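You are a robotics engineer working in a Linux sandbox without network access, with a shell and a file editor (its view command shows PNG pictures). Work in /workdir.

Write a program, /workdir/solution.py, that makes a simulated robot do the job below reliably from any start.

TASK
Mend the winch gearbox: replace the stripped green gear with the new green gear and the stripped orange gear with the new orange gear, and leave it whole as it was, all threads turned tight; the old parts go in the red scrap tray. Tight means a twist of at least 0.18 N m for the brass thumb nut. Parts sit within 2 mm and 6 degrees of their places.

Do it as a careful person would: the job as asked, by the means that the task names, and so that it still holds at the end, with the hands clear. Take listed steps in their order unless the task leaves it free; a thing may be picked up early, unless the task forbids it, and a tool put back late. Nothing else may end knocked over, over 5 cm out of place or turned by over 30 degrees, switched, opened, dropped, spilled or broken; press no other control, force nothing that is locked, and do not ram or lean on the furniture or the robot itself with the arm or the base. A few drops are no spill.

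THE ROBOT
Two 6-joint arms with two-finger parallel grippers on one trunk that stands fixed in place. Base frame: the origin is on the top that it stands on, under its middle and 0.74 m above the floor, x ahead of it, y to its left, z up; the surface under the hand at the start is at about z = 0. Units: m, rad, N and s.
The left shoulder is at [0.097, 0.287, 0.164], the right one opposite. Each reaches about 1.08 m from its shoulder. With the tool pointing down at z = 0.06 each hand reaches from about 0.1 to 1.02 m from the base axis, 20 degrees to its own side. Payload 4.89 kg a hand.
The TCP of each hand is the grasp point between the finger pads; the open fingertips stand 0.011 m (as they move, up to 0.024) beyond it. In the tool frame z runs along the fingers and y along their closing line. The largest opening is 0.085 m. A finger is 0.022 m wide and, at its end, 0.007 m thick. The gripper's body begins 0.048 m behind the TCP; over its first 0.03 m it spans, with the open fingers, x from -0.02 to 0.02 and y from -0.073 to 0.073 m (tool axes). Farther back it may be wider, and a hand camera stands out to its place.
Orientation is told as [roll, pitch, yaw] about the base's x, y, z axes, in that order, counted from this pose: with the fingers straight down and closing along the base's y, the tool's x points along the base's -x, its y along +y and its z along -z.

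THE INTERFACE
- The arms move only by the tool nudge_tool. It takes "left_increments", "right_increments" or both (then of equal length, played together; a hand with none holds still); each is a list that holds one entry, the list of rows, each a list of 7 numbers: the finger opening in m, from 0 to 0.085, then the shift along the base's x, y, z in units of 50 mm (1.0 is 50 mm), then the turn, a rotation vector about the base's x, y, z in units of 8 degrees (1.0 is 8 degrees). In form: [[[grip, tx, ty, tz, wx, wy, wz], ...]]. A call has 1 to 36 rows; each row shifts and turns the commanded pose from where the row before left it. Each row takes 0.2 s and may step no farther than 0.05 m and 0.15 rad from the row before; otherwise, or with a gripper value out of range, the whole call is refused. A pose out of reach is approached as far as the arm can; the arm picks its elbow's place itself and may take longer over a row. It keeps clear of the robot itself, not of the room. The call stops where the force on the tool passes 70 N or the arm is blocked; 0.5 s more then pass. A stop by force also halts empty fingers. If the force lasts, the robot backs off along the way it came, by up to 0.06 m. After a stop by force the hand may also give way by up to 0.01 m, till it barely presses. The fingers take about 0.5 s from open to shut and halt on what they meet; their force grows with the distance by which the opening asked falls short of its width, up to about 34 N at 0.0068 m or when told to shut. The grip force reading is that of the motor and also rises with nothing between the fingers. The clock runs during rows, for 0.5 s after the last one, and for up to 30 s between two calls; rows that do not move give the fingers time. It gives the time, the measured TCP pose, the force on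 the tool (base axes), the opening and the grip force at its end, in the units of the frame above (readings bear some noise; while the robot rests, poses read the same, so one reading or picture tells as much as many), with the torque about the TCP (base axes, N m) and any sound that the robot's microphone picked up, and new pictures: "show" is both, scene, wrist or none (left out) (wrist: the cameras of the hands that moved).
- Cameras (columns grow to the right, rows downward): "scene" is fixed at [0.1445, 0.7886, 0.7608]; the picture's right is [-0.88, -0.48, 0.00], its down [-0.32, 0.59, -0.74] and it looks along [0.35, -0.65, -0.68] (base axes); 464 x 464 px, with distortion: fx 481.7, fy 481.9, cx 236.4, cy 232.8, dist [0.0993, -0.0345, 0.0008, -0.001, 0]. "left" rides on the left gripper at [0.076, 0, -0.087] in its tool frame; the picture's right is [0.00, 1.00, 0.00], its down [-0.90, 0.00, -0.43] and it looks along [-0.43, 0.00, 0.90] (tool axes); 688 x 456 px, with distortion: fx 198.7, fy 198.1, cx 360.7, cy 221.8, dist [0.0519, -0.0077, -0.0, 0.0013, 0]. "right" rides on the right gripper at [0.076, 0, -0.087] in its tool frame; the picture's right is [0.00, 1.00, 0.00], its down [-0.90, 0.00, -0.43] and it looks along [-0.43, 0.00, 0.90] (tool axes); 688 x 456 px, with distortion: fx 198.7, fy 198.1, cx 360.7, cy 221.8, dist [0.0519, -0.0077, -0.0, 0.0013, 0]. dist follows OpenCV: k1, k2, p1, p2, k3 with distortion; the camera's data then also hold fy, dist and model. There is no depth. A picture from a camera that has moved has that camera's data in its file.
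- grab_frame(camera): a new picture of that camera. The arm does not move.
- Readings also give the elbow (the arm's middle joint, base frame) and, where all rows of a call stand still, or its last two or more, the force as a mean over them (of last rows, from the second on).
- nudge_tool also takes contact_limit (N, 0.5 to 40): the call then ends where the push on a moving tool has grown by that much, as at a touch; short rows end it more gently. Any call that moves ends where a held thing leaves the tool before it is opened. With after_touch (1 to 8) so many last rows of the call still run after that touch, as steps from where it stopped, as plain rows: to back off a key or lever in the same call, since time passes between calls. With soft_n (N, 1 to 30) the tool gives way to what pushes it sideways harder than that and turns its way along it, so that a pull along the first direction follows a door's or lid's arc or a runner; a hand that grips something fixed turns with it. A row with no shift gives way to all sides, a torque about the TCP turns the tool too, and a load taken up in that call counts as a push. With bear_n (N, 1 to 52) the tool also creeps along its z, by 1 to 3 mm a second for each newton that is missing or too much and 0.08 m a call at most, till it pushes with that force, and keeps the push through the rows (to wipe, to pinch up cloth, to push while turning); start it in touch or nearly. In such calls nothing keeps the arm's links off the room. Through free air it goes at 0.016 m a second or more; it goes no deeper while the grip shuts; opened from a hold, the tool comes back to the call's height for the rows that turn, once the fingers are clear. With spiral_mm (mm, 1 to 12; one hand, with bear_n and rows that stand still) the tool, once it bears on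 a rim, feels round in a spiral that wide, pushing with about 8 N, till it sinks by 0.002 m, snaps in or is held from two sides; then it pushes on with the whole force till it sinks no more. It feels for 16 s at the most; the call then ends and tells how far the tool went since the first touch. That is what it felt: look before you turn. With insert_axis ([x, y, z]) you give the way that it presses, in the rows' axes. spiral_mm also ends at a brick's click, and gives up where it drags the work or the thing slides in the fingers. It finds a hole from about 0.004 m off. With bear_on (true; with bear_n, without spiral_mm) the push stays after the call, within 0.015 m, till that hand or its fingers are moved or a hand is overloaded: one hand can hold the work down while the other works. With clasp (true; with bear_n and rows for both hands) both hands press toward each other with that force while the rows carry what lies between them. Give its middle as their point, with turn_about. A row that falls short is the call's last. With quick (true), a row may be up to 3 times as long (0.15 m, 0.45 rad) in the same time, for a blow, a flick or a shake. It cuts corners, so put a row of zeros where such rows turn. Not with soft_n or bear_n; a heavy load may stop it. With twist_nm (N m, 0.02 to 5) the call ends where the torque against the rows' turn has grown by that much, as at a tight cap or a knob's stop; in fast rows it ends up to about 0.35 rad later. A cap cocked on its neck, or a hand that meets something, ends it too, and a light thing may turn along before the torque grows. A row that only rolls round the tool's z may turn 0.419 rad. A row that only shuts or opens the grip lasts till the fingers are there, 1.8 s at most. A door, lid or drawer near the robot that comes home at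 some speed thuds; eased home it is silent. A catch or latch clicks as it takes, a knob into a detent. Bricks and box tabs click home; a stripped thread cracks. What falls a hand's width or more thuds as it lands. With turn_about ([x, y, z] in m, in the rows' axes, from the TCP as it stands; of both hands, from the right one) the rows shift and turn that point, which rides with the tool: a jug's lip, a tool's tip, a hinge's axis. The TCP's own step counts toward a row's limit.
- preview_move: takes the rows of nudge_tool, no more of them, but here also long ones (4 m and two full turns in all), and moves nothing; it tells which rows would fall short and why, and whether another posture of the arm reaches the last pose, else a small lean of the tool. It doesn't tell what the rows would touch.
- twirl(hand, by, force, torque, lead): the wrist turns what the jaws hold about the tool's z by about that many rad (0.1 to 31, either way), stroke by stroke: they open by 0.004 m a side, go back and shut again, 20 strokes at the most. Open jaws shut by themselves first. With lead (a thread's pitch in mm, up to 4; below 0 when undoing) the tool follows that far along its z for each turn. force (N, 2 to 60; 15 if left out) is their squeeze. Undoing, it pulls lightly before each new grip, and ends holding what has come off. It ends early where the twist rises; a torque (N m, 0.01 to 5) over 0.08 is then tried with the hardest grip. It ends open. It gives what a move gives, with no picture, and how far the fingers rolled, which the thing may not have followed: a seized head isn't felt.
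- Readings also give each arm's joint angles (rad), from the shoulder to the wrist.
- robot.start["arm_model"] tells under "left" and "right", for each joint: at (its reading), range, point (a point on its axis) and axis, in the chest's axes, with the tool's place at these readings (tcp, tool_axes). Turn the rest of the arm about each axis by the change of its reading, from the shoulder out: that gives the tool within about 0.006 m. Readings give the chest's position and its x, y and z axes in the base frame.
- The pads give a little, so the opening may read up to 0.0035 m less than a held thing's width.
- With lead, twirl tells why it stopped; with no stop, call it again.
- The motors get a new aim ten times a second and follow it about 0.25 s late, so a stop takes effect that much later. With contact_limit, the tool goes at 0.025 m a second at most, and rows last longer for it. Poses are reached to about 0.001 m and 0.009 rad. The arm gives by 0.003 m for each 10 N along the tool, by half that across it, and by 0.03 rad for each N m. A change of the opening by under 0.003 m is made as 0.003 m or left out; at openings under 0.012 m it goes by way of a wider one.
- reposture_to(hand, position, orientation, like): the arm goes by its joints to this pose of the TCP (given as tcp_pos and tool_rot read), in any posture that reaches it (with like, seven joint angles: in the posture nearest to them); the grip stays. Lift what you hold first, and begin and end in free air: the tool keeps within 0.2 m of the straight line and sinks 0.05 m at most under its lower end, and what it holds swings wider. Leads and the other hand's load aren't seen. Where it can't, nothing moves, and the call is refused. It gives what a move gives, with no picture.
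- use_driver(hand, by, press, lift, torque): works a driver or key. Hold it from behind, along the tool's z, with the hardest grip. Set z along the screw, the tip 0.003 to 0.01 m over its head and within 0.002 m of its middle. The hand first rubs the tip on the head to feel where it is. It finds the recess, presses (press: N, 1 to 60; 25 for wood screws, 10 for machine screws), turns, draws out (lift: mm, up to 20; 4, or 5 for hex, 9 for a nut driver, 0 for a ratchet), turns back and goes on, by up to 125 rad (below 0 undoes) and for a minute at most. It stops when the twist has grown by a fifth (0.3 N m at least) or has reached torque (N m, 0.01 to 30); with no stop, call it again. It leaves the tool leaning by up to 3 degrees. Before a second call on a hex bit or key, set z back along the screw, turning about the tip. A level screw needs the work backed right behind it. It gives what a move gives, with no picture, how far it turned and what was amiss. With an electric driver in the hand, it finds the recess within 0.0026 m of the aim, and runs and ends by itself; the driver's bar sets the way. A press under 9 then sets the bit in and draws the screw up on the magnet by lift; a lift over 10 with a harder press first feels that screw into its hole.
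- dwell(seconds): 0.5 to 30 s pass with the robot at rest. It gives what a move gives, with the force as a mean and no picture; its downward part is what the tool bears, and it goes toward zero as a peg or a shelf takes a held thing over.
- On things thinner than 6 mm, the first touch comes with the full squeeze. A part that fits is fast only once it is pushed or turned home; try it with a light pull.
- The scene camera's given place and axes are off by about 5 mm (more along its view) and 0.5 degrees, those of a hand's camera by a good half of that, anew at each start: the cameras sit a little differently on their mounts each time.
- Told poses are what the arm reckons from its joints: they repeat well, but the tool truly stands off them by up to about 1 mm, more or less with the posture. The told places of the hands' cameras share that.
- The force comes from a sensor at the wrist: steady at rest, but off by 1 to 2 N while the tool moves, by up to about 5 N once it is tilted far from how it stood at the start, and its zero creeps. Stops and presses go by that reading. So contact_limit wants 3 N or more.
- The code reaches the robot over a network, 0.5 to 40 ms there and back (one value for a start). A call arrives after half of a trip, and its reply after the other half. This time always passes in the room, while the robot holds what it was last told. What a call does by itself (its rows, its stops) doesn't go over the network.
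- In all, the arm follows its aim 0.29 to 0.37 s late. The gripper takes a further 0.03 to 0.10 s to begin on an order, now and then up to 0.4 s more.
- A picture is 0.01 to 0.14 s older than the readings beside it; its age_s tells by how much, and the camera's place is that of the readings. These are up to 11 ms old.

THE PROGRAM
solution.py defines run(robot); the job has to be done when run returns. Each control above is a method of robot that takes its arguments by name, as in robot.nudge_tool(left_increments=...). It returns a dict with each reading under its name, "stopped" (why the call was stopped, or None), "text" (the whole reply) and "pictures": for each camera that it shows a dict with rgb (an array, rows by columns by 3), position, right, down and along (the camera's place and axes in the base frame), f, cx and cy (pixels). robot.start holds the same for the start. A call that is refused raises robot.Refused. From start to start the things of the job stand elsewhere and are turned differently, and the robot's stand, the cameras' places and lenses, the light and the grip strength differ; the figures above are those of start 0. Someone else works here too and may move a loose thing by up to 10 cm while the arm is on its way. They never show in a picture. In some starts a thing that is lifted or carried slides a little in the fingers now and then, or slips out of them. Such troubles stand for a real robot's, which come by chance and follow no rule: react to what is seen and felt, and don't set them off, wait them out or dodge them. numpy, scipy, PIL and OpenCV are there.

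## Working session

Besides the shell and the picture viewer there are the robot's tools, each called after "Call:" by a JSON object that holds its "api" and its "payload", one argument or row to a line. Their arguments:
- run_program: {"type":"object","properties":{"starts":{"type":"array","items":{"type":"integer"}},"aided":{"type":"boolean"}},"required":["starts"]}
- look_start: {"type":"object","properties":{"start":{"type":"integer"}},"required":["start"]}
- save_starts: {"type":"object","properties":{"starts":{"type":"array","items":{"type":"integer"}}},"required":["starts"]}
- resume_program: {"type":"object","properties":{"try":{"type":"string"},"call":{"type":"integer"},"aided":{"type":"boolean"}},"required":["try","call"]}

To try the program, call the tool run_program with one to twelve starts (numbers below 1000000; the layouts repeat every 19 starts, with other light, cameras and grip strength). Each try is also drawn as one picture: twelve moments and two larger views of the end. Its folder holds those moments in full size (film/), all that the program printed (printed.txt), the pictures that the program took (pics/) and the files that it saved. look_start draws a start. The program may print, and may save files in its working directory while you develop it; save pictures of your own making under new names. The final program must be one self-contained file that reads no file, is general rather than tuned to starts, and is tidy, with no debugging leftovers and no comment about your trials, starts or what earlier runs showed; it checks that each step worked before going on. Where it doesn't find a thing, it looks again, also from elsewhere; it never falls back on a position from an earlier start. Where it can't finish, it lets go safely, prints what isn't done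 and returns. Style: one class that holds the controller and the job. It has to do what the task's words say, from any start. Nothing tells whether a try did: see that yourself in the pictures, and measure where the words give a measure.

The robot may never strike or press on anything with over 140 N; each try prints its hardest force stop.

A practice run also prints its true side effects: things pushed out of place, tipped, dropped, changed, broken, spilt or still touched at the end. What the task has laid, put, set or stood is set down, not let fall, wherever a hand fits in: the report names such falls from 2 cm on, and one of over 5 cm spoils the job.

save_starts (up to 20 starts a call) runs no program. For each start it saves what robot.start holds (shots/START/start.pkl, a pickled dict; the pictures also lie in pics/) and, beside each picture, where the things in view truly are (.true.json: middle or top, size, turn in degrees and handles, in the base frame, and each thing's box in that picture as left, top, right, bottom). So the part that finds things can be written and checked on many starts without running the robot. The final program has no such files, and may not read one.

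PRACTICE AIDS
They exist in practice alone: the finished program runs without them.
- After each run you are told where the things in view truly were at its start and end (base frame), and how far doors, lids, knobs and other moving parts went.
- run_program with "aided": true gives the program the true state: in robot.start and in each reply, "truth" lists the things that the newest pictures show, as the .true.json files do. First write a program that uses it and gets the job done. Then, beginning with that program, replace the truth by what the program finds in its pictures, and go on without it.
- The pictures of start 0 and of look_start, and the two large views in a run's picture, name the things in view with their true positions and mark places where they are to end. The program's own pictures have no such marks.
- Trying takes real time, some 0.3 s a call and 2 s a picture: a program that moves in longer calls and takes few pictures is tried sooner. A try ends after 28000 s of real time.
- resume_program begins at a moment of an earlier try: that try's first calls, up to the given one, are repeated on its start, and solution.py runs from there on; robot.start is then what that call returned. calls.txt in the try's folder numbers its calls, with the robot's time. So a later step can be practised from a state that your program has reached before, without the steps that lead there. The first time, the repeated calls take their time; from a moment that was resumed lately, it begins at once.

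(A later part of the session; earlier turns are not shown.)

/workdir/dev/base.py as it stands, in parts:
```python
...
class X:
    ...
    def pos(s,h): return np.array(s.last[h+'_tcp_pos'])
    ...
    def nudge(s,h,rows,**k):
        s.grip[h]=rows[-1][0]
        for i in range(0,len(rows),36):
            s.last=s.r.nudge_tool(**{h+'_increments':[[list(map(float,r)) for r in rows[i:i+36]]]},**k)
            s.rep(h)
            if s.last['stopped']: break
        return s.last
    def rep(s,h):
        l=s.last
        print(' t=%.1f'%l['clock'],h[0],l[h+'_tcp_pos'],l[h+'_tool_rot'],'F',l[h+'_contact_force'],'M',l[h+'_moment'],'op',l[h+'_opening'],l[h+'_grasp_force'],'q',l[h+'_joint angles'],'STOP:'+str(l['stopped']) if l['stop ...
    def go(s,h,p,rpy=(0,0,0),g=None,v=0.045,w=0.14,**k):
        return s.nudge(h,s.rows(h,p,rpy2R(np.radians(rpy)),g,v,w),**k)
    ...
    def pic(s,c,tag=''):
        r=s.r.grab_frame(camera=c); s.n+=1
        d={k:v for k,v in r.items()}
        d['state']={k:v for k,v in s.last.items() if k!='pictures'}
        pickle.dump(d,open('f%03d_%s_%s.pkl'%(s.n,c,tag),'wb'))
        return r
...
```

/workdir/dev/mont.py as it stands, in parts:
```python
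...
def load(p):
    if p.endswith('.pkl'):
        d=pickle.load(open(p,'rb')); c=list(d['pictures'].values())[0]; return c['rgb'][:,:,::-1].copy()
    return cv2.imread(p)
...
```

View /tmp/m.png

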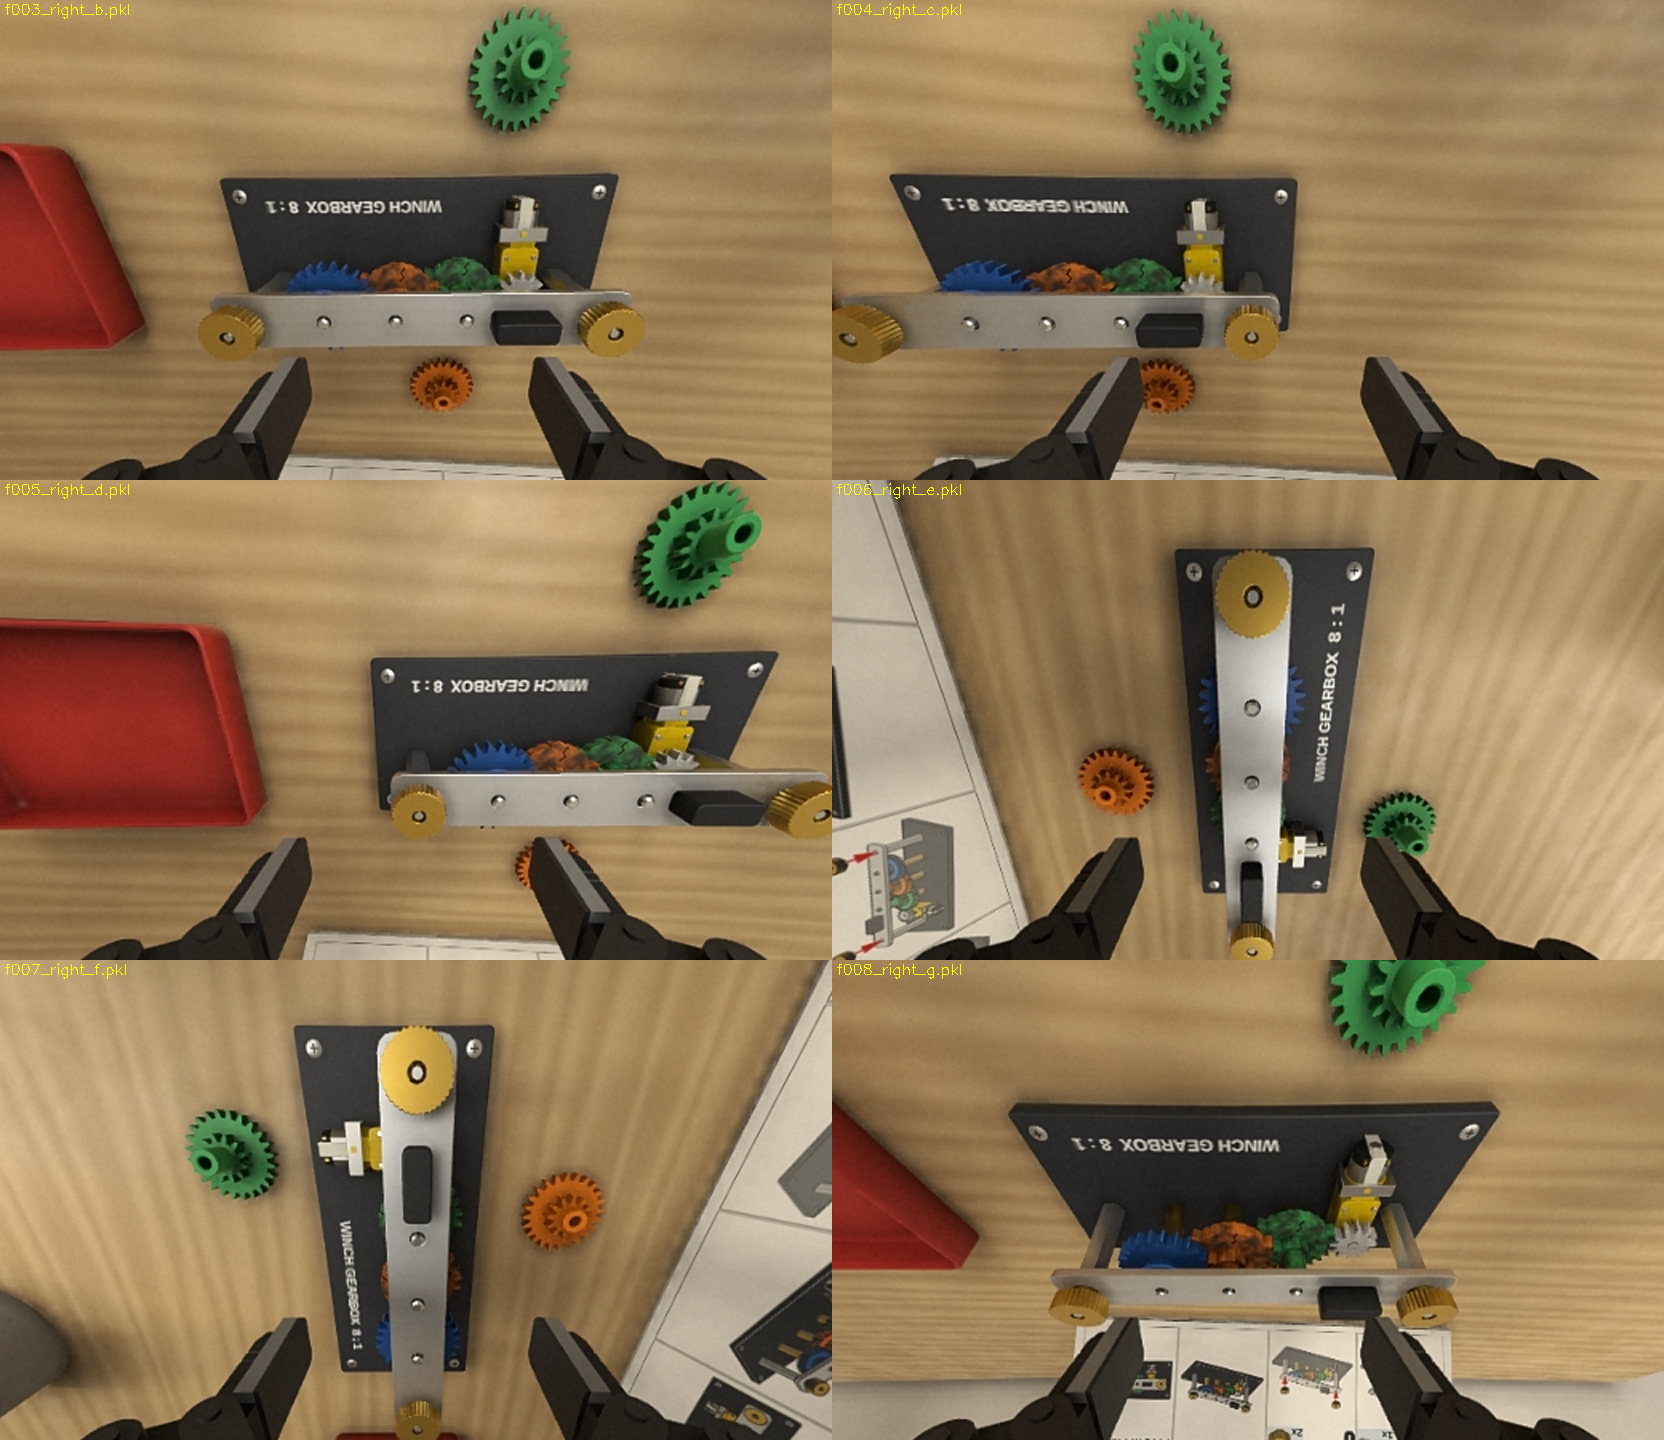

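```bash
cd /workdir; cat > dev/geo.py <<'EOF'
import numpy as np, cv2, pickle, glob
from scipy.spatial.transform import Rotation as Rot
from scipy.optimize import least_squares
R0=np.diag([-1.,1,-1])
def rpy2R(r): return Rot.from_euler('xyz',r).as_matrix()@R0
class Cam:
    def __init__(s,d,state=None,hand=None,corr=None):
        s.rgb=d['rgb']; s.p=np.array(d['position'],float); s.R=np.array([d['right'],d['down'],d['along']],float).T
        u,_,vt=np.linalg.svd(s.R); s.R=u@vt
        s.K=np.array([[d['f'],0,d['cx']],[0,d.get('fy',d['f']),d['cy']],[0,0,1.]]); s.dist=np.array(d['dist'],float)
        s.p0=s.p.copy(); s.R0=s.R.copy()
        if state is not None:
            s.tp=np.array(state[hand+'_tcp_pos']); s.tR=rpy2R(state[hand+'_tool_rot'])
        if corr is not None: s.fix(corr)
    def fix(s,c):
        s.p=s.p0+s.R0@c[:3]; s.R=s.R0@Rot.from_rotvec(c[3:6]).as_matrix(); return s
    def proj(s,P):
        P=np.asarray(P,float); q=(P-s.p)@s.R
        x=q[...,0]/q[...,2]; y=q[...,1]/q[...,2]; r2=x*x+y*y; k1,k2,p1,p2,k3=s.dist
        f=1+k1*r2+k2*r2*r2+k3*r2**3
        return np.stack([s.K[0,0]*(x*f+2*p1*x*y+p2*(r2+2*x*x))+s.K[0,2], s.K[1,1]*(y*f+p1*(r2+2*y*y)+2*p2*x*y)+s.K[1,2]],-1)
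    def ray(s,uv):
        n=cv2.undistortPointsIter(np.array(uv,float).reshape(-1,1,2),s.K,s.dist,None,None,(3,50,1e-9)).reshape(-1,2)
        return np.c_[n,np.ones(len(n))]@s.R.T
    def at(s,uv,z):
        r=s.ray(uv); return s.p+r*((z-s.p[2])/r[:,2])[:,None]
    def top(s,c,z,half,res=0.0002):
        hx,hy=(half,half) if np.isscalar(half) else half
        xs=c[0]+np.arange(-hx,hx+1e-9,res); ys=c[1]+np.arange(-hy,hy+1e-9,res)
        X,Y=np.meshgrid(xs,ys,indexing='ij'); uv=s.proj(np.stack([X,Y,np.full_like(X,z)],-1)).astype('f4')
        return cv2.remap(s.rgb,uv[...,0],uv[...,1],cv2.INTER_CUBIC)
def loadf(p,corr=None):
    d=pickle.load(open(p,'rb')); h,c=list(d['pictures'].items())[0]
    return Cam(c,d['state'] if h!='scene' else None,h,corr)
def grid(im,half,res,step=0.01):
    hx,hy=(half,half) if np.isscalar(half) else half
    im=im.copy()
    for k in range(-30,31):
        a=int(round((hx+k*step)/res)); b=int(round((hy+k*step)/res))
        if 0<=a<im.shape[0]: im[a,::4]=(255,0,255) if k==0 else (0,255,255)
        if 0<=b<im.shape[1]: im[::4,b]=(255,0,255) if k==0 else (0,255,255)
    return im
def save(im,p='/tmp/m.png'): cv2.imwrite(p,im[:,:,::-1])
EOF
cat > /tmp/t.py <<'EOF'
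import sys; sys.path.insert(0,'/workdir/dev')
from geo import *
fs=sorted(glob.glob('runs/002_start0/f00[1-8]*.pkl'))
ims=[]
for f in fs:
    c=loadf(f)
    print(f, c.tR.T@(c.p-c.tp), Rot.from_matrix(c.tR.T@c.R).as_rotvec())
    ims.append(grid(c.top([0.33,0.084],0.071,(0.022,0.12),0.00015),(0.022,0.12),0.00015))
save(np.vstack([ims[i] for i in (2,3,5,6)]))
EOF
python3 /tmp/t.py
```

```text
runs/002_start0/f001_right_top.pkl [ 0.07571501 -0.00092175 -0.08667409] [-0.34856319 -0.34951475  1.54332878]
runs/002_start0/f002_right_a.pkl [ 0.0755745  -0.0007223  -0.08654775] [-0.34895804 -0.34917404  1.54383293]
runs/002_start0/f003_right_b.pkl [ 0.07549465 -0.00102848 -0.0864    ] [-0.34932204 -0.34937256  1.54359855]
runs/002_start0/f004_right_c.pkl [ 0.0754279  -0.0007223  -0.08674976] [-0.34733782 -0.34842578  1.54376092]
runs/002_start0/f005_right_d.pkl [ 0.07562725 -0.00059482 -0.08645771] [-0.34673785 -0.34863548  1.54185074]
runs/002_start0/f006_right_e.pkl [ 0.07714904 -0.00077127 -0.0864948 ] [-0.34920082 -0.34915554  1.54368731]
runs/002_start0/f007_right_f.pkl [ 0.0755002   0.00072482 -0.08660256] [-0.34931248 -0.3496403   1.54296561]
runs/002_start0/f008_right_g.pkl [ 0.07573867 -0.00061347 -0.08613366] [-0.34766934 -0.34944585  1.54223228]
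```

View /tmp/m.png

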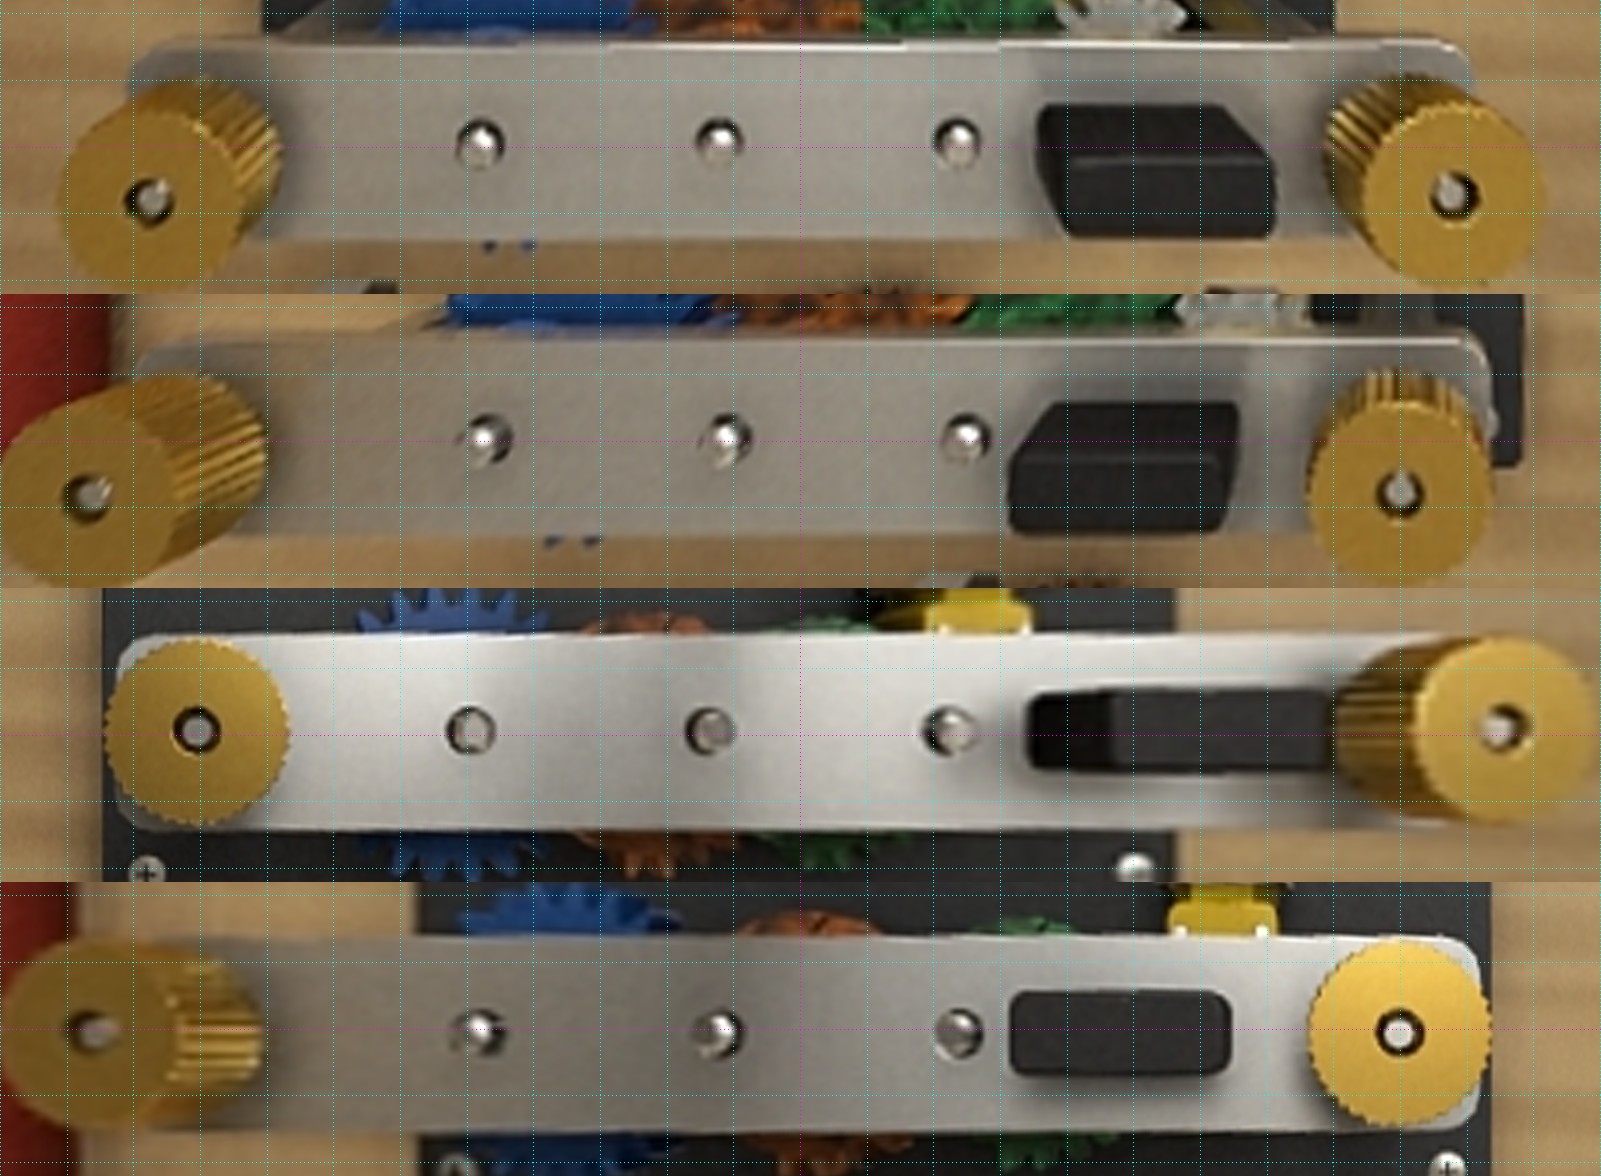

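```bash
cd /workdir; cat >> dev/base.py <<'EOF'
    def call(s,name,h,**k):
        s.last=getattr(s.r,name)(**k); s.rep(h); s.extra(); return s.last
    def extra(s):
        for k,v in s.last.items():
            if not (k.startswith('left_') or k.startswith('right_') or k.startswith('chest') or k in('text','clock','pictures','truth','stopped') or 'joints allow' in k): print('     >>',k,':',v)
    def tr(s,r,*names):
        for t in r.get('truth',[]):
            if any(n in t['name'] for n in names): print('     T',t['name'],t.get('centre'),t.get('yaw'),t.get('tilt'),t.get('foot_top_z'))
EOF
sed -i 's/^            s.rep(h)$/            s.rep(h); s.extra()/' dev/base.py
cat dev/base.py > solution.py; cat >> solution.py <<'EOF'
def run(robot):
    x=X(robot); h='right'
    x.go('left',[0.5,0.6,0.38])
    x.go(h,[0.33,-0.09,0.37])
    for g in (0.085,0.052,0.033,0.025,0.012,0.0):
        x.go(h,[0.42,-0.09,0.04],(0,0,90),g=g)
        x.go(h,[0.42,-0.09,0.0],(0,0,90),v=0.002,contact_limit=4)
        x.call('dwell',h,seconds=0.5)
        x.go(h,[0.42,-0.09,0.04],(0,0,90))
    x.go(h,[0.42,-0.09,0.15],(0,0,90),g=0.04)
    x.go(h,[0.33,-0.005,0.15],(0,0,90))
    x.go(h,[0.33,-0.005,0.0975],(0,0,90),v=0.01)
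    x.tr(x.pic(h,'pre'),'nut')
    for i in range(6):
        r=x.call('twirl',h,hand=h,by=-6.28,force=20,lead=-1.0)
        print(r['text'] if i==0 else '')
        x.tr(x.pic(h,'tw'),'nut')
        if r['right_opening']<0.027: break
EOF
```

```text
(no output)
```

Call:
{"api": "run_program", "payload": {
  "starts": [0],
  "aided": true
}}

```text
start 0: the program ran to its end; ended at 252 s after 42 calls; force stops 0; side effects: none; picture: runs/003_start0/film.png
truly, at the start (base frame, m): bearing bar middle [0.33, 0.084, 0.076], turned -90.0 degrees; green gear middle [0.217, 0.138, 0.017], turned -49.0 degrees; orange gear middle [0.426, 0.102, 0.013], turned 177.0 degrees; blue gear middle [0.33, 0.035, 0.057], turned -90.0 degrees; brass thumb nut middle [0.33, 0.174, 0.078], turned -90.0 degrees; brass thumb nut middle [0.33, -0.005, 0.078], turned -90.0 degrees; stripped green gear middle [0.332, 0.108, 0.048], turned -90.0 degrees; stripped orange gear middle [0.332, 0.072, 0.053], turned -90.0 degrees; red scrap tray inside top [0.31, -0.2, 0.004], turned -90.0 degrees; gearbox leaflet middle [0.611, 0.098, 0.133], turned -94.0 degrees
truly, at the end (base frame, m): bearing bar middle [0.33, 0.085, 0.076], turned -90.0 degrees; orange gear middle [0.426, 0.102, 0.013], turned 177.0 degrees; blue gear middle [0.33, 0.035, 0.057], turned -90.0 degrees; brass thumb nut middle [0.33, 0.174, 0.078], turned -90.0 degrees; brass thumb nut middle [0.33, -0.005, 0.084], turned -91.0 degrees; stripped green gear middle [0.332, 0.108, 0.048], turned -90.0 degrees; stripped orange gear middle [0.332, 0.072, 0.053], turned -90.0 degrees; red scrap tray middle [0.31, -0.2, 0.015], turned -90.0 degrees; gearbox leaflet middle [0.611, 0.098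, 0.133], turned -94.0 degrees
_force: 0.1
left_joint angles: [-0.674, -0.082, 0.0, 1.564, 1.482, 1.571, -0.674]
left_elbow: [0.037, 0.393, 0.5879]
right_tcp_pos: [0.3299, -0.0049, 0.0979]
right_tool_rot: [0.014, -0.001, 1.571]
right_contact_force: [0.4, -0.1, -0.4]
right_mean force: [0.4, -0.22, -0.33]
right_moment: [0.02, 0.05, -0.02]
right_opening: 0.0381
right_grasp_force: 0.0
right_joint angles: [0.714, 0.166, 0.0, 2.072, 2.227, 1.559, -0.855]
right_elbow: [0.108, -0.369, 0.583]
chest position: [-0.0001, -0.0001, 0.1641]
chest axes: [[1.0, 0.0, 0.0], [0.0, 1.0, 0.0], [0.0, 0.0, 1.0]]
fingers rolled: -6.283
strokes: 4
     T brass thumb nut [0.33, 0.174, 0.078] -90.0 0 [0.071, 0.086]
     T brass thumb nut [0.33, -0.005, 0.079] -90.0 0 [0.072, 0.087]
 t=113.6 r [0.33, -0.005, 0.0983] [0.019, -0.002, 1.559] F [0.1, -0.4, -0.6] M [0.04, 0.01, -0.01] op 0.0381 0.0 q [0.712, 0.166, 0.0, 2.07, 2.222, 1.557, -0.846]  
     >> fingers rolled : -6.283
     >> strokes : 4

     T brass thumb nut [0.33, 0.174, 0.078] -90.0 0 [0.071, 0.086]
     T brass thumb nut [0.33, -0.005, 0.08] -91.0 0 [0.073, 0.088]
 t=149.3 r [0.3299, -0.0051, 0.0986] [0.024, 0.0, 1.557] F [0.8, -0.3, -0.2] M [0.03, 0.11, -0.01] op 0.0381 0.1 q [0.712, 0.166, 0.0, 2.065, 2.215, 1.555, -0.846]  
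     >> fingers rolled : -6.283
     >> strokes : 4

     T brass thumb nut [0.33, 0.174, 0.078] -90.0 0 [0.071, 0.086]
     T brass thumb nut [0.33, -0.005, 0.081] -91.0 0 [0.074, 0.089]
 t=182.7 r [0.3299, -0.0049, 0.0991] [0.028, 0.004, 1.553] F [0.0, 0.3, -0.6] M [-0.06, 0.01, -0.01] op 0.0381 0.0 q [0.712, 0.168, 0.0, 2.061, 2.206, 1.555, -0.841]  
     >> fingers rolled : -6.283
     >> strokes : 4

     T brass thumb nut [0.33, 0.174, 0.078] -90.0 0 [0.071, 0.086]
     T brass thumb nut [0.33, -0.005, 0.082] -91.0 0 [0.075, 0.09]
 t=218.1 r [0.33, -0.0047, 0.0998] [0.028, 0.005, 1.552] F [-0.1, -0.6, 0.1] M [0.08, -0.01, -0.01] op 0.0381 0.0 q [0.712, 0.168, 0.0, 2.058, 2.203, 1.555, -0.84]  
     >> fingers rolled : -6.283
     >> strokes : 4

     T brass thumb nut [0.33, 0.174, 0.078] -90.0 0 [0.071, 0.086]
     T brass thumb nut [0.33, -0.005, 0.083] -91.0 0 [0.076, 0.091]
 t=252.1 r [0.33, -0.005, 0.101] [0.028, 0.004, 1.548] F [0.8, -0.4, -0.3] M [0.07, 0.1, -0.02] op 0.0381 0.0 q [0.712, 0.166, 0.0, 2.058, 2.201, 1.555, -0.836]  
     >> fingers rolled : -6.283
     >> strokes : 4

     T brass thumb nut [0.33, 0.174, 0.078] -90.0 0 [0.071, 0.086]
     T brass thumb nut [0.33, -0.005, 0.084] -91.0 0 [0.077, 0.092]
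```

```bash
cd /workdir; grep -E "^ t=|>>|  T " runs/003_start0/printed.txt | head -50 | cut -c1-200; python3 dev/mont.py runs/003_start0/f00[1247]*.pkl -c 2 -z 2.5 -r 220,130,500,330
```

```text
 t=1.7 l [0.4995, 0.5993, 0.38] [-0.003, -0.002, 0.0] F [-0.2, -1.0, 0.2] M [0.17, -0.04, 0.01] op 0.0852 0.1 q [-0.675, -0.082, 0.0, 1.566, 1.482, 1.567, -0.677]  
 t=3.6 r [0.3304, -0.0903, 0.3702] [0.0, -0.003, 0.002] F [-0.1, 0.1, -0.5] M [-0.01, -0.01, 0.0] op 0.0852 0.0 q [0.565, -0.204, 0.0, 1.693, 1.492, 1.573, 0.564]  
 t=6.6 r [0.4201, -0.0904, 0.0397] [0.005, 0.003, 1.567] F [0.2, 0.1, -0.1] M [-0.03, 0.02, -0.02] op 0.0852 0.1 q [0.463, 0.26, 0.0, 2.152, 2.405, 1.571, -1.105]  
 t=10.6 r [0.4202, -0.0904, 0.0105] [0.0, -0.002, 1.566] F [0.4, -0.5, 2.4] M [0.07, 0.0, 0.02] op 0.0852 0.3 q [0.463, 0.323, 0.0, 2.178, 2.503, 1.571, -1.103] STOP:stopped in row 17 (right hand): th
     >> stopped in row 17 (right hand) : the force on the tool changed by as much as was asked; the commanded pose now lies on the row's line, as far along as the tool got
 t=11.7 r [0.4201, -0.0904, 0.0106] [-0.002, -0.002, 1.566] F [0.1, -0.6, 2.0] M [0.07, -0.01, 0.02] op 0.0852 0.0 q [0.463, 0.323, 0.0, 2.178, 2.503, 1.571, -1.103]  
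 t=12.5 r [0.4195, -0.0898, 0.0397] [-0.001, -0.002, 1.574] F [0.2, -0.6, -0.9] M [0.09, 0.02, -0.01] op 0.0852 0.0 q [0.464, 0.258, 0.0, 2.157, 2.417, 1.571, -1.11]  
 t=14.0 r [0.4205, -0.0894, 0.0397] [-0.001, -0.002, 1.574] F [0.2, -0.2, -0.1] M [0.04, 0.03, -0.01] op 0.052 0.0 q [0.464, 0.26, 0.0, 2.154, 2.417, 1.571, -1.11]  
 t=17.0 r [0.4204, -0.0894, 0.0204] [0.002, 0.011, 1.574] F [-0.5, 0.5, 0.8] M [-0.05, -0.08, 0.01] op 0.052 0.5 q [0.469, 0.305, 0.0, 2.162, 2.463, 1.58, -1.107] STOP:stopped in row 12 (right hand): 
     >> stopped in row 12 (right hand) : the force on the tool changed by as much as was asked; the commanded pose now lies on the row's line, as far along as the tool got
 t=18.0 r [0.4204, -0.0894, 0.0205] [0.002, 0.011, 1.574] F [-0.4, 0.4, 0.3] M [-0.03, -0.07, 0.0] op 0.052 0.3 q [0.469, 0.305, 0.0, 2.162, 2.463, 1.58, -1.107]  
 t=18.9 r [0.4202, -0.0907, 0.0395] [-0.002, -0.002, 1.566] F [-0.2, -0.5, -0.1] M [0.06, -0.02, -0.02] op 0.052 0.0 q [0.461, 0.258, 0.0, 2.159, 2.419, 1.569, -1.105]  
 t=19.7 r [0.4199, -0.0901, 0.0407] [-0.002, -0.002, 1.575] F [-0.1, 0.0, -0.1] M [0.0, 0.0, -0.02] op 0.0332 0.1 q [0.464, 0.257, 0.0, 2.157, 2.416, 1.569, -1.11]  
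 t=22.5 r [0.4203, -0.0896, 0.0229] [-0.002, -0.002, 1.575] F [0.1, 0.3, 1.3] M [-0.01, 0.01, 0.0] op 0.0332 0.0 q [0.464, 0.297, 0.0, 2.168, 2.466, 1.569, -1.11] STOP:stopped in row 11 (right hand): 
     >> stopped in row 11 (right hand) : the force on the tool changed by as much as was asked; the commanded pose now lies on the row's line, as far along as the tool got
 t=23.6 r [0.4203, -0.0897, 0.0229] [-0.002, -0.002, 1.575] F [-0.1, 0.3, 1.0] M [-0.03, -0.02, 0.0] op 0.0332 0.0 q [0.464, 0.297, 0.0, 2.169, 2.468, 1.569, -1.11]  
 t=24.4 r [0.4193, -0.09, 0.0404] [0.006, 0.002, 1.566] F [-0.3, -0.7, -0.6] M [0.1, -0.04, -0.03] op 0.0332 0.0 q [0.464, 0.26, 0.0, 2.152, 2.405, 1.571, -1.101]  
 t=25.9 r [0.4201, -0.0894, 0.0401] [-0.002, -0.002, 1.566] F [-0.1, -0.9, -0.7] M [0.12, -0.04, -0.02] op 0.0252 0.0 q [0.464, 0.258, 0.0, 2.155, 2.417, 1.569, -1.101]  
 t=28.6 r [0.4206, -0.0894, 0.0235] [-0.002, -0.002, 1.575] F [-0.2, -0.3, 0.3] M [0.02, 0.0, -0.01] op 0.0252 0.0 q [0.464, 0.295, 0.0, 2.168, 2.464, 1.569, -1.11] STOP:stopped in row 11 (right hand)
     >> stopped in row 11 (right hand) : the force on the tool changed by as much as was asked; the commanded pose now lies on the row's line, as far along as the tool got
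 t=29.6 r [0.42, -0.0897, 0.0236] [-0.002, -0.002, 1.575] F [0.4, 0.3, 0.1] M [-0.02, 0.04, -0.01] op 0.0252 0.0 q [0.464, 0.293, 0.0, 2.169, 2.466, 1.569, -1.11]  
 t=30.5 r [0.4203, -0.0911, 0.0398] [0.003, 0.0, 1.567] F [-0.3, -0.1, -0.3] M [0.02, -0.04, -0.01] op 0.0252 0.0 q [0.461, 0.26, 0.0, 2.154, 2.41, 1.569, -1.105]  
 t=31.3 r [0.4201, -0.0893, 0.0399] [0.003, 0.0, 1.567] F [-1.0, -0.3, 0.2] M [0.05, -0.15, -0.02] op 0.0121 0.0 q [0.466, 0.262, 0.0, 2.15, 2.409, 1.569, -1.101]  
 t=33.9 r [0.4198, -0.089, 0.0241] [0.0, 0.009, 1.576] F [-0.3, -0.3, 0.8] M [0.07, -0.05, -0.01] op 0.0121 0.0 q [0.469, 0.297, 0.0, 2.162, 2.456, 1.578, -1.107] STOP:stopped in row 10 (right hand): 
     >> stopped in row 10 (right hand) : the force on the tool changed by as much as was asked; the commanded pose now lies on the row's line, as far along as the tool got
 t=35.0 r [0.4198, -0.089, 0.0241] [0.0, 0.009, 1.576] F [-0.5, -0.5, 0.7] M [0.08, -0.08, -0.01] op 0.0124 0.1 q [0.469, 0.297, 0.0, 2.162, 2.456, 1.578, -1.107]  
 t=35.8 r [0.4202, -0.0902, 0.0395] [-0.004, -0.003, 1.567] F [0.1, -0.4, -0.1] M [0.04, 0.01, -0.03] op 0.0121 0.1 q [0.463, 0.258, 0.0, 2.159, 2.424, 1.569, -1.105]  
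 t=37.3 r [0.42, -0.0903, 0.0404] [-0.004, -0.003, 1.567] F [0.5, -0.3, -0.6] M [0.04, 0.07, -0.03] op 0.0 25.9 q [0.463, 0.257, 0.0, 2.159, 2.421, 1.569, -1.105]  
 t=40.1 r [0.4208, -0.09, 0.0235] [0.002, 0.0, 1.574] F [0.2, 0.6, 1.3] M [-0.1, 0.04, 0.0] op 0.0 25.2 q [0.463, 0.295, 0.0, 2.166, 2.459, 1.569, -1.112] STOP:stopped in row 11 (right hand): the forc
     >> stopped in row 11 (right hand) : the force on the tool changed by as much as was asked; the commanded pose now lies on the row's line, as far along as the tool got
 t=41.2 r [0.4208, -0.09, 0.0235] [0.002, -0.002, 1.574] F [0.1, 0.6, 0.9] M [-0.08, 0.03, 0.0] op 0.0 25.4 q [0.463, 0.295, 0.0, 2.166, 2.461, 1.569, -1.112]  
 t=42.0 r [0.4191, -0.0899, 0.04] [0.002, -0.002, 1.574] F [0.4, 0.0, -0.5] M [-0.01, 0.06, -0.03] op 0.0 26.1 q [0.464, 0.258, 0.0, 2.155, 2.414, 1.569, -1.108]  
 t=43.3 r [0.4201, -0.0903, 0.1505] [0.0, -0.002, 1.574] F [-0.1, 0.2, -0.1] M [-0.04, -0.01, -0.03] op 0.0399 0.1 q [0.463, 0.07, 0.0, 2.025, 2.094, 1.569, -1.112]  
 t=44.5 r [0.3295, -0.0052, 0.1498] [-0.005, 0.009, 1.566] F [0.2, 0.1, 0.3] M [0.0, 0.02, -0.03] op 0.0399 0.0 q [0.726, 0.089, 0.0, 2.004, 2.091, 1.581, -0.84]  
 t=46.4 r [0.3304, -0.0047, 0.0972] [0.002, -0.002, 1.566] F [-0.7, -0.9, 0.2] M [0.12, -0.12, 0.0] op 0.0399 0.0 q [0.719, 0.166, 0.0, 2.077, 2.241, 1.569, -0.846]  
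     T brass thumb nut [0.33, 0.174, 0.078] -90.0 0 [0.071, 0.086]
     T brass thumb nut [0.33, -0.005, 0.078] -90.0 0 [0.071, 0.086]
 t=80.2 r [0.3299, -0.0049, 0.0979] [0.014, -0.001, 1.571] F [0.4, -0.1, -0.4] M [0.02, 0.05, -0.02] op 0.0381 0.0 q [0.714, 0.166, 0.0, 2.072, 2.227, 1.559, -0.855]  
     >> fingers rolled : -6.283
     >> strokes : 4
     T brass thumb nut [0.33, 0.174, 0.078] -90.0 0 [0.071, 0.086]
     T brass thumb nut [0.33, -0.005, 0.079] -90.0 0 [0.072, 0.087]
 t=113.6 r [0.33, -0.005, 0.0983] [0.019, -0.002, 1.559] F [0.1, -0.4, -0.6] M [0.04, 0.01, -0.01] op 0.0381 0.0 q [0.712, 0.166, 0.0, 2.07, 2.222, 1.557, -0.846]  
     >> fingers rolled : -6.283
     >> strokes : 4
     T brass thumb nut [0.33, 0.174, 0.078] -90.0 0 [0.071, 0.086]
     T brass thumb nut [0.33, -0.005, 0.08] -91.0 0 [0.073, 0.088]
 t=149.3 r [0.3299, -0.0051, 0.0986] [0.024, 0.0, 1.557] F [0.8, -0.3, -0.2] M [0.03, 0.11, -0.01] op 0.0381 0.1 q [0.712, 0.166, 0.0, 2.065, 2.215, 1.555, -0.846]  
     >> fingers rolled : -6.283
     >> strokes : 4
```

View /tmp/m.png

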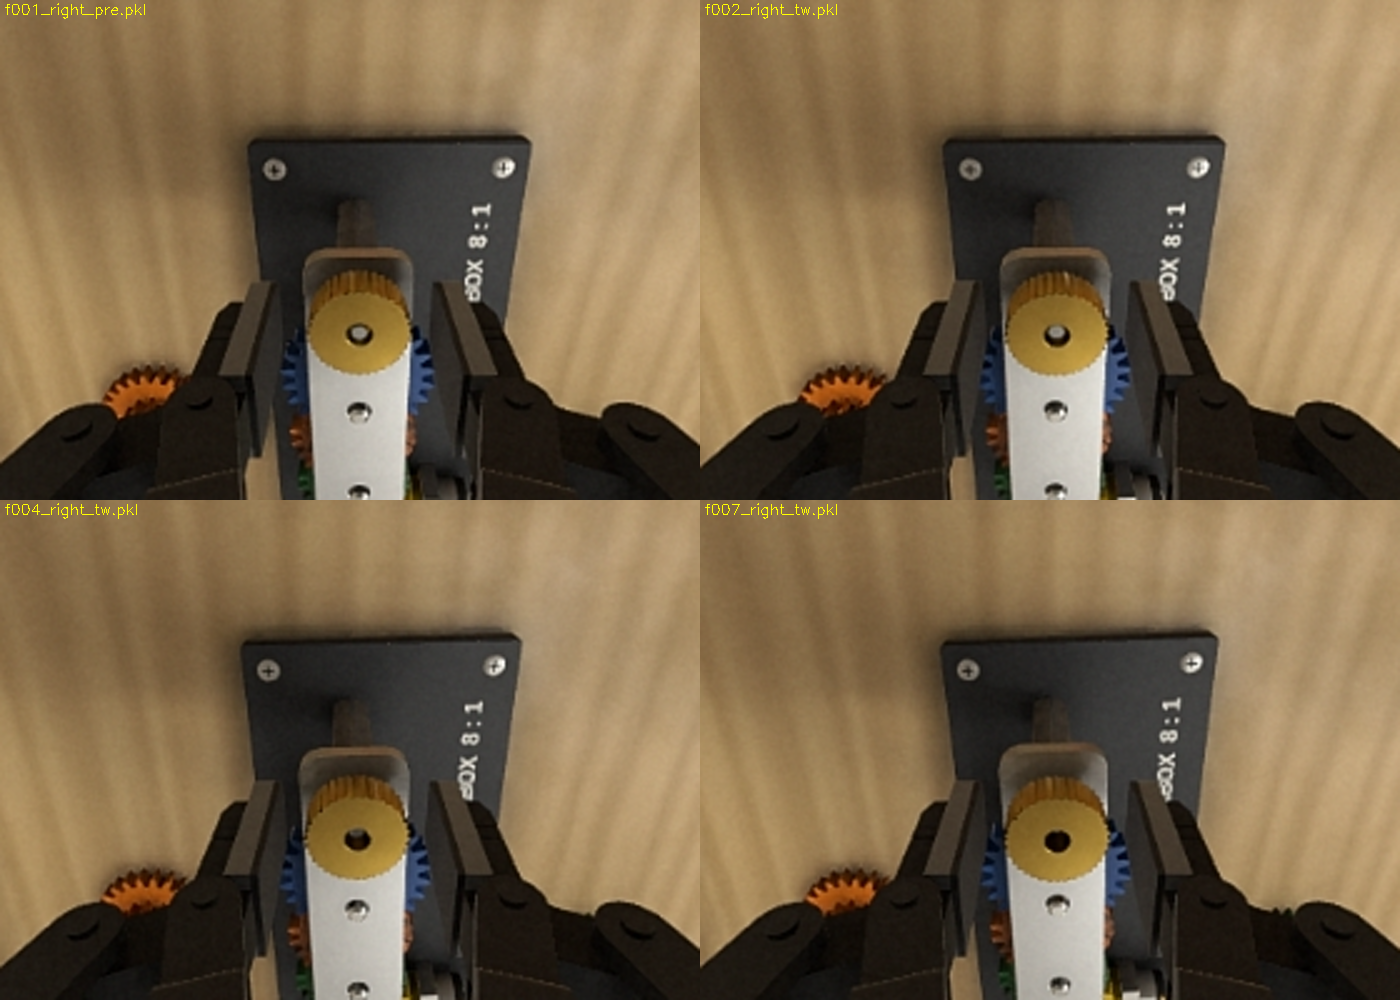

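```bash
cd /workdir; cat dev/base.py > solution.py; cat >> solution.py <<'EOF'
def run(robot):
    x=X(robot); h='right'
    t0=time.time()
    for i in range(12):
        r=x.call('twirl',h,hand=h,by=-6.28,force=20,lead=-1.0)
        x.tr(x.pic(h,'tw'),'nut'); print(time.time()-t0)
        if r['right_opening']<0.027: break
    print(r['text'])
    x.grip[h]=0.02
    p=x.pos(h)
    x.go(h,[p[0],p[1],0.14],(0,0,90),v=0.005)
    x.tr(x.pic(h,'up'),'nut')
    x.go(h,[0.36,-0.03,0.14],(0,0,90))
    x.tr(x.pic(h,'up'),'nut')
    for tgt in ([0.36,-0.03,0.13],[0.361,-0.03,0.13],[0.361,-0.029,0.13],[0.34,-0.02,0.14]):
        print('target',tgt)
        for k in range(4): x.go(h,tgt,(0,0,90))
EOF
```

```text
(no output)
```

Call:
{"api": "resume_program", "payload": {
  "try": "003_start0",
  "call": 42,
  "aided": true
}}

```text
start 0: the program ran to its end; ended at 360 s after 24 calls; force stops 0; side effects: gb nut1 is still touched; picture: runs/004_start0/film.png
truly, at the start (base frame, m): bearing bar middle [0.33, 0.084, 0.076], turned -90.0 degrees; green gear middle [0.217, 0.138, 0.017], turned -49.0 degrees; orange gear middle [0.426, 0.102, 0.013], turned 177.0 degrees; blue gear middle [0.33, 0.035, 0.057], turned -90.0 degrees; brass thumb nut middle [0.33, 0.174, 0.078], turned -90.0 degrees; brass thumb nut middle [0.33, -0.005, 0.078], turned -90.0 degrees; stripped green gear middle [0.332, 0.108, 0.048], turned -90.0 degrees; stripped orange gear middle [0.332, 0.072, 0.053], turned -90.0 degrees; red scrap tray inside top [0.31, -0.2, 0.004], turned -90.0 degrees; gearbox leaflet middle [0.611, 0.098, 0.133], turned -94.0 degrees
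truly, at the end (base frame, m): bearing bar middle [0.33, 0.085, 0.076], turned -90.0 degrees; green gear middle [0.217, 0.138, 0.017], turned -49.0 degrees; orange gear middle [0.426, 0.102, 0.013], turned 177.0 degrees; blue gear middle [0.33, 0.035, 0.057], turned -90.0 degrees; brass thumb nut middle [0.33, 0.174, 0.078], turned -90.0 degrees; brass thumb nut middle [0.34, -0.019, 0.122], turned -110.0 degrees; stripped green gear middle [0.332, 0.108, 0.048], turned -90.0 degrees; stripped orange gear middle [0.332, 0.072, 0.053], turned -90.0 degrees; red scrap tray inside top [0.31, -0.2, 0.004], turned -90.0 degrees; red scrap tray middle [0.31, -0.2, 0.015], turned -90.0 degrees; gearbox leaflet middle [0.611, 0.098, 0.133], turned -94.0 degrees
01, -0.02] op 0.026 20.5 q [0.639, 0.108, 0.0, 2.042, 2.147, 1.571, -0.929]  
 t=348.6 r [0.3602, -0.0301, 0.13] [0.005, -0.007, 1.576] F [-0.5, -0.7, -0.5] M [0.12, -0.08, -0.02] op 0.026 20.9 q [0.634, 0.106, 0.0, 2.044, 2.15, 1.562, -0.942]  
 t=349.5 r [0.3602, -0.0301, 0.1298] [0.0, 0.004, 1.567] F [0.0, -0.2, -0.6] M [0.04, 0.01, -0.02] op 0.026 21.4 q [0.639, 0.108, 0.0, 2.042, 2.149, 1.573, -0.929]  
target [0.361, -0.03, 0.13]
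 t=350.3 r [0.3611, -0.0299, 0.1303] [-0.005, 0.0, 1.574] F [0.1, -0.2, -0.8] M [0.04, 0.0, -0.02] op 0.026 21.3 q [0.641, 0.106, 0.0, 2.044, 2.155, 1.574, -0.934]  
 t=351.2 r [0.3611, -0.0299, 0.1301] [-0.005, 0.0, 1.574] F [0.0, -0.3, -0.7] M [0.05, 0.0, -0.02] op 0.026 21.0 q [0.641, 0.108, 0.0, 2.044, 2.155, 1.574, -0.934]  
 t=352.1 r [0.3609, -0.0299, 0.1298] [0.007, -0.004, 1.566] F [-0.4, -1.3, -1.0] M [0.2, -0.07, -0.02] op 0.026 20.9 q [0.635, 0.108, 0.0, 2.04, 2.147, 1.564, -0.932]  
 t=352.9 r [0.3604, -0.0301, 0.1295] [0.002, 0.004, 1.574] F [-0.3, -0.6, -0.6] M [0.09, -0.04, -0.02] op 0.026 21.6 q [0.641, 0.11, 0.0, 2.039, 2.145, 1.573, -0.934]  
target [0.361, -0.029, 0.13]
 t=353.8 r [0.3615, -0.0293, 0.1305] [-0.005, 0.0, 1.566] F [-0.5, -0.7, -1.3] M [0.11, -0.07, -0.02] op 0.026 20.6 q [0.641, 0.108, 0.0, 2.042, 2.154, 1.574, -0.927]  
 t=354.6 r [0.361, -0.0285, 0.13] [0.007, -0.002, 1.575] F [0.4, -0.6, -1.0] M [0.1, 0.03, -0.02] op 0.026 20.5 q [0.637, 0.112, 0.0, 2.035, 2.143, 1.564, -0.937]  
 t=355.5 r [0.3614, -0.0293, 0.13] [-0.007, 0.002, 1.574] F [-0.3, -0.1, -0.7] M [0.03, -0.06, -0.02] op 0.026 21.1 q [0.642, 0.11, 0.0, 2.042, 2.155, 1.576, -0.932]  
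 t=356.4 r [0.36, -0.0288, 0.1297] [0.006, -0.002, 1.566] F [-0.2, -0.1, -1.1] M [0.03, -0.04, -0.03] op 0.026 21.0 q [0.639, 0.11, 0.0, 2.039, 2.147, 1.566, -0.927]  
target [0.34, -0.02, 0.14]
 t=357.2 r [0.3401, -0.0203, 0.1402] [-0.007, 0.002, 1.574] F [0.5, -0.6, -0.7] M [0.1, 0.07, -0.02] op 0.026 20.8 q [0.684, 0.082, 0.0, 2.04, 2.128, 1.578, -0.89]  
 t=358.1 r [0.3402, -0.0203, 0.14] [0.005, -0.002, 1.574] F [0.6, -0.9, -1.2] M [0.14, 0.08, -0.03] op 0.026 20.4 q [0.679, 0.084, 0.0, 2.037, 2.119, 1.566, -0.895]  
 t=359.0 r [0.34, -0.0195, 0.1398] [0.005, -0.002, 1.566] F [0.7, -0.7, -0.8] M [0.1, 0.1, -0.03] op 0.026 21.0 q [0.681, 0.086, 0.0, 2.037, 2.119, 1.566, -0.885]  
 t=359.8 r [0.3398, -0.0195, 0.1397] [-0.007, 0.002, 1.565] F [0.1, -0.3, -0.4] M [0.05, 0.0, -0.03] op 0.026 21.0 q [0.686, 0.084, 0.0, 2.04, 2.129, 1.576, -0.88]
```

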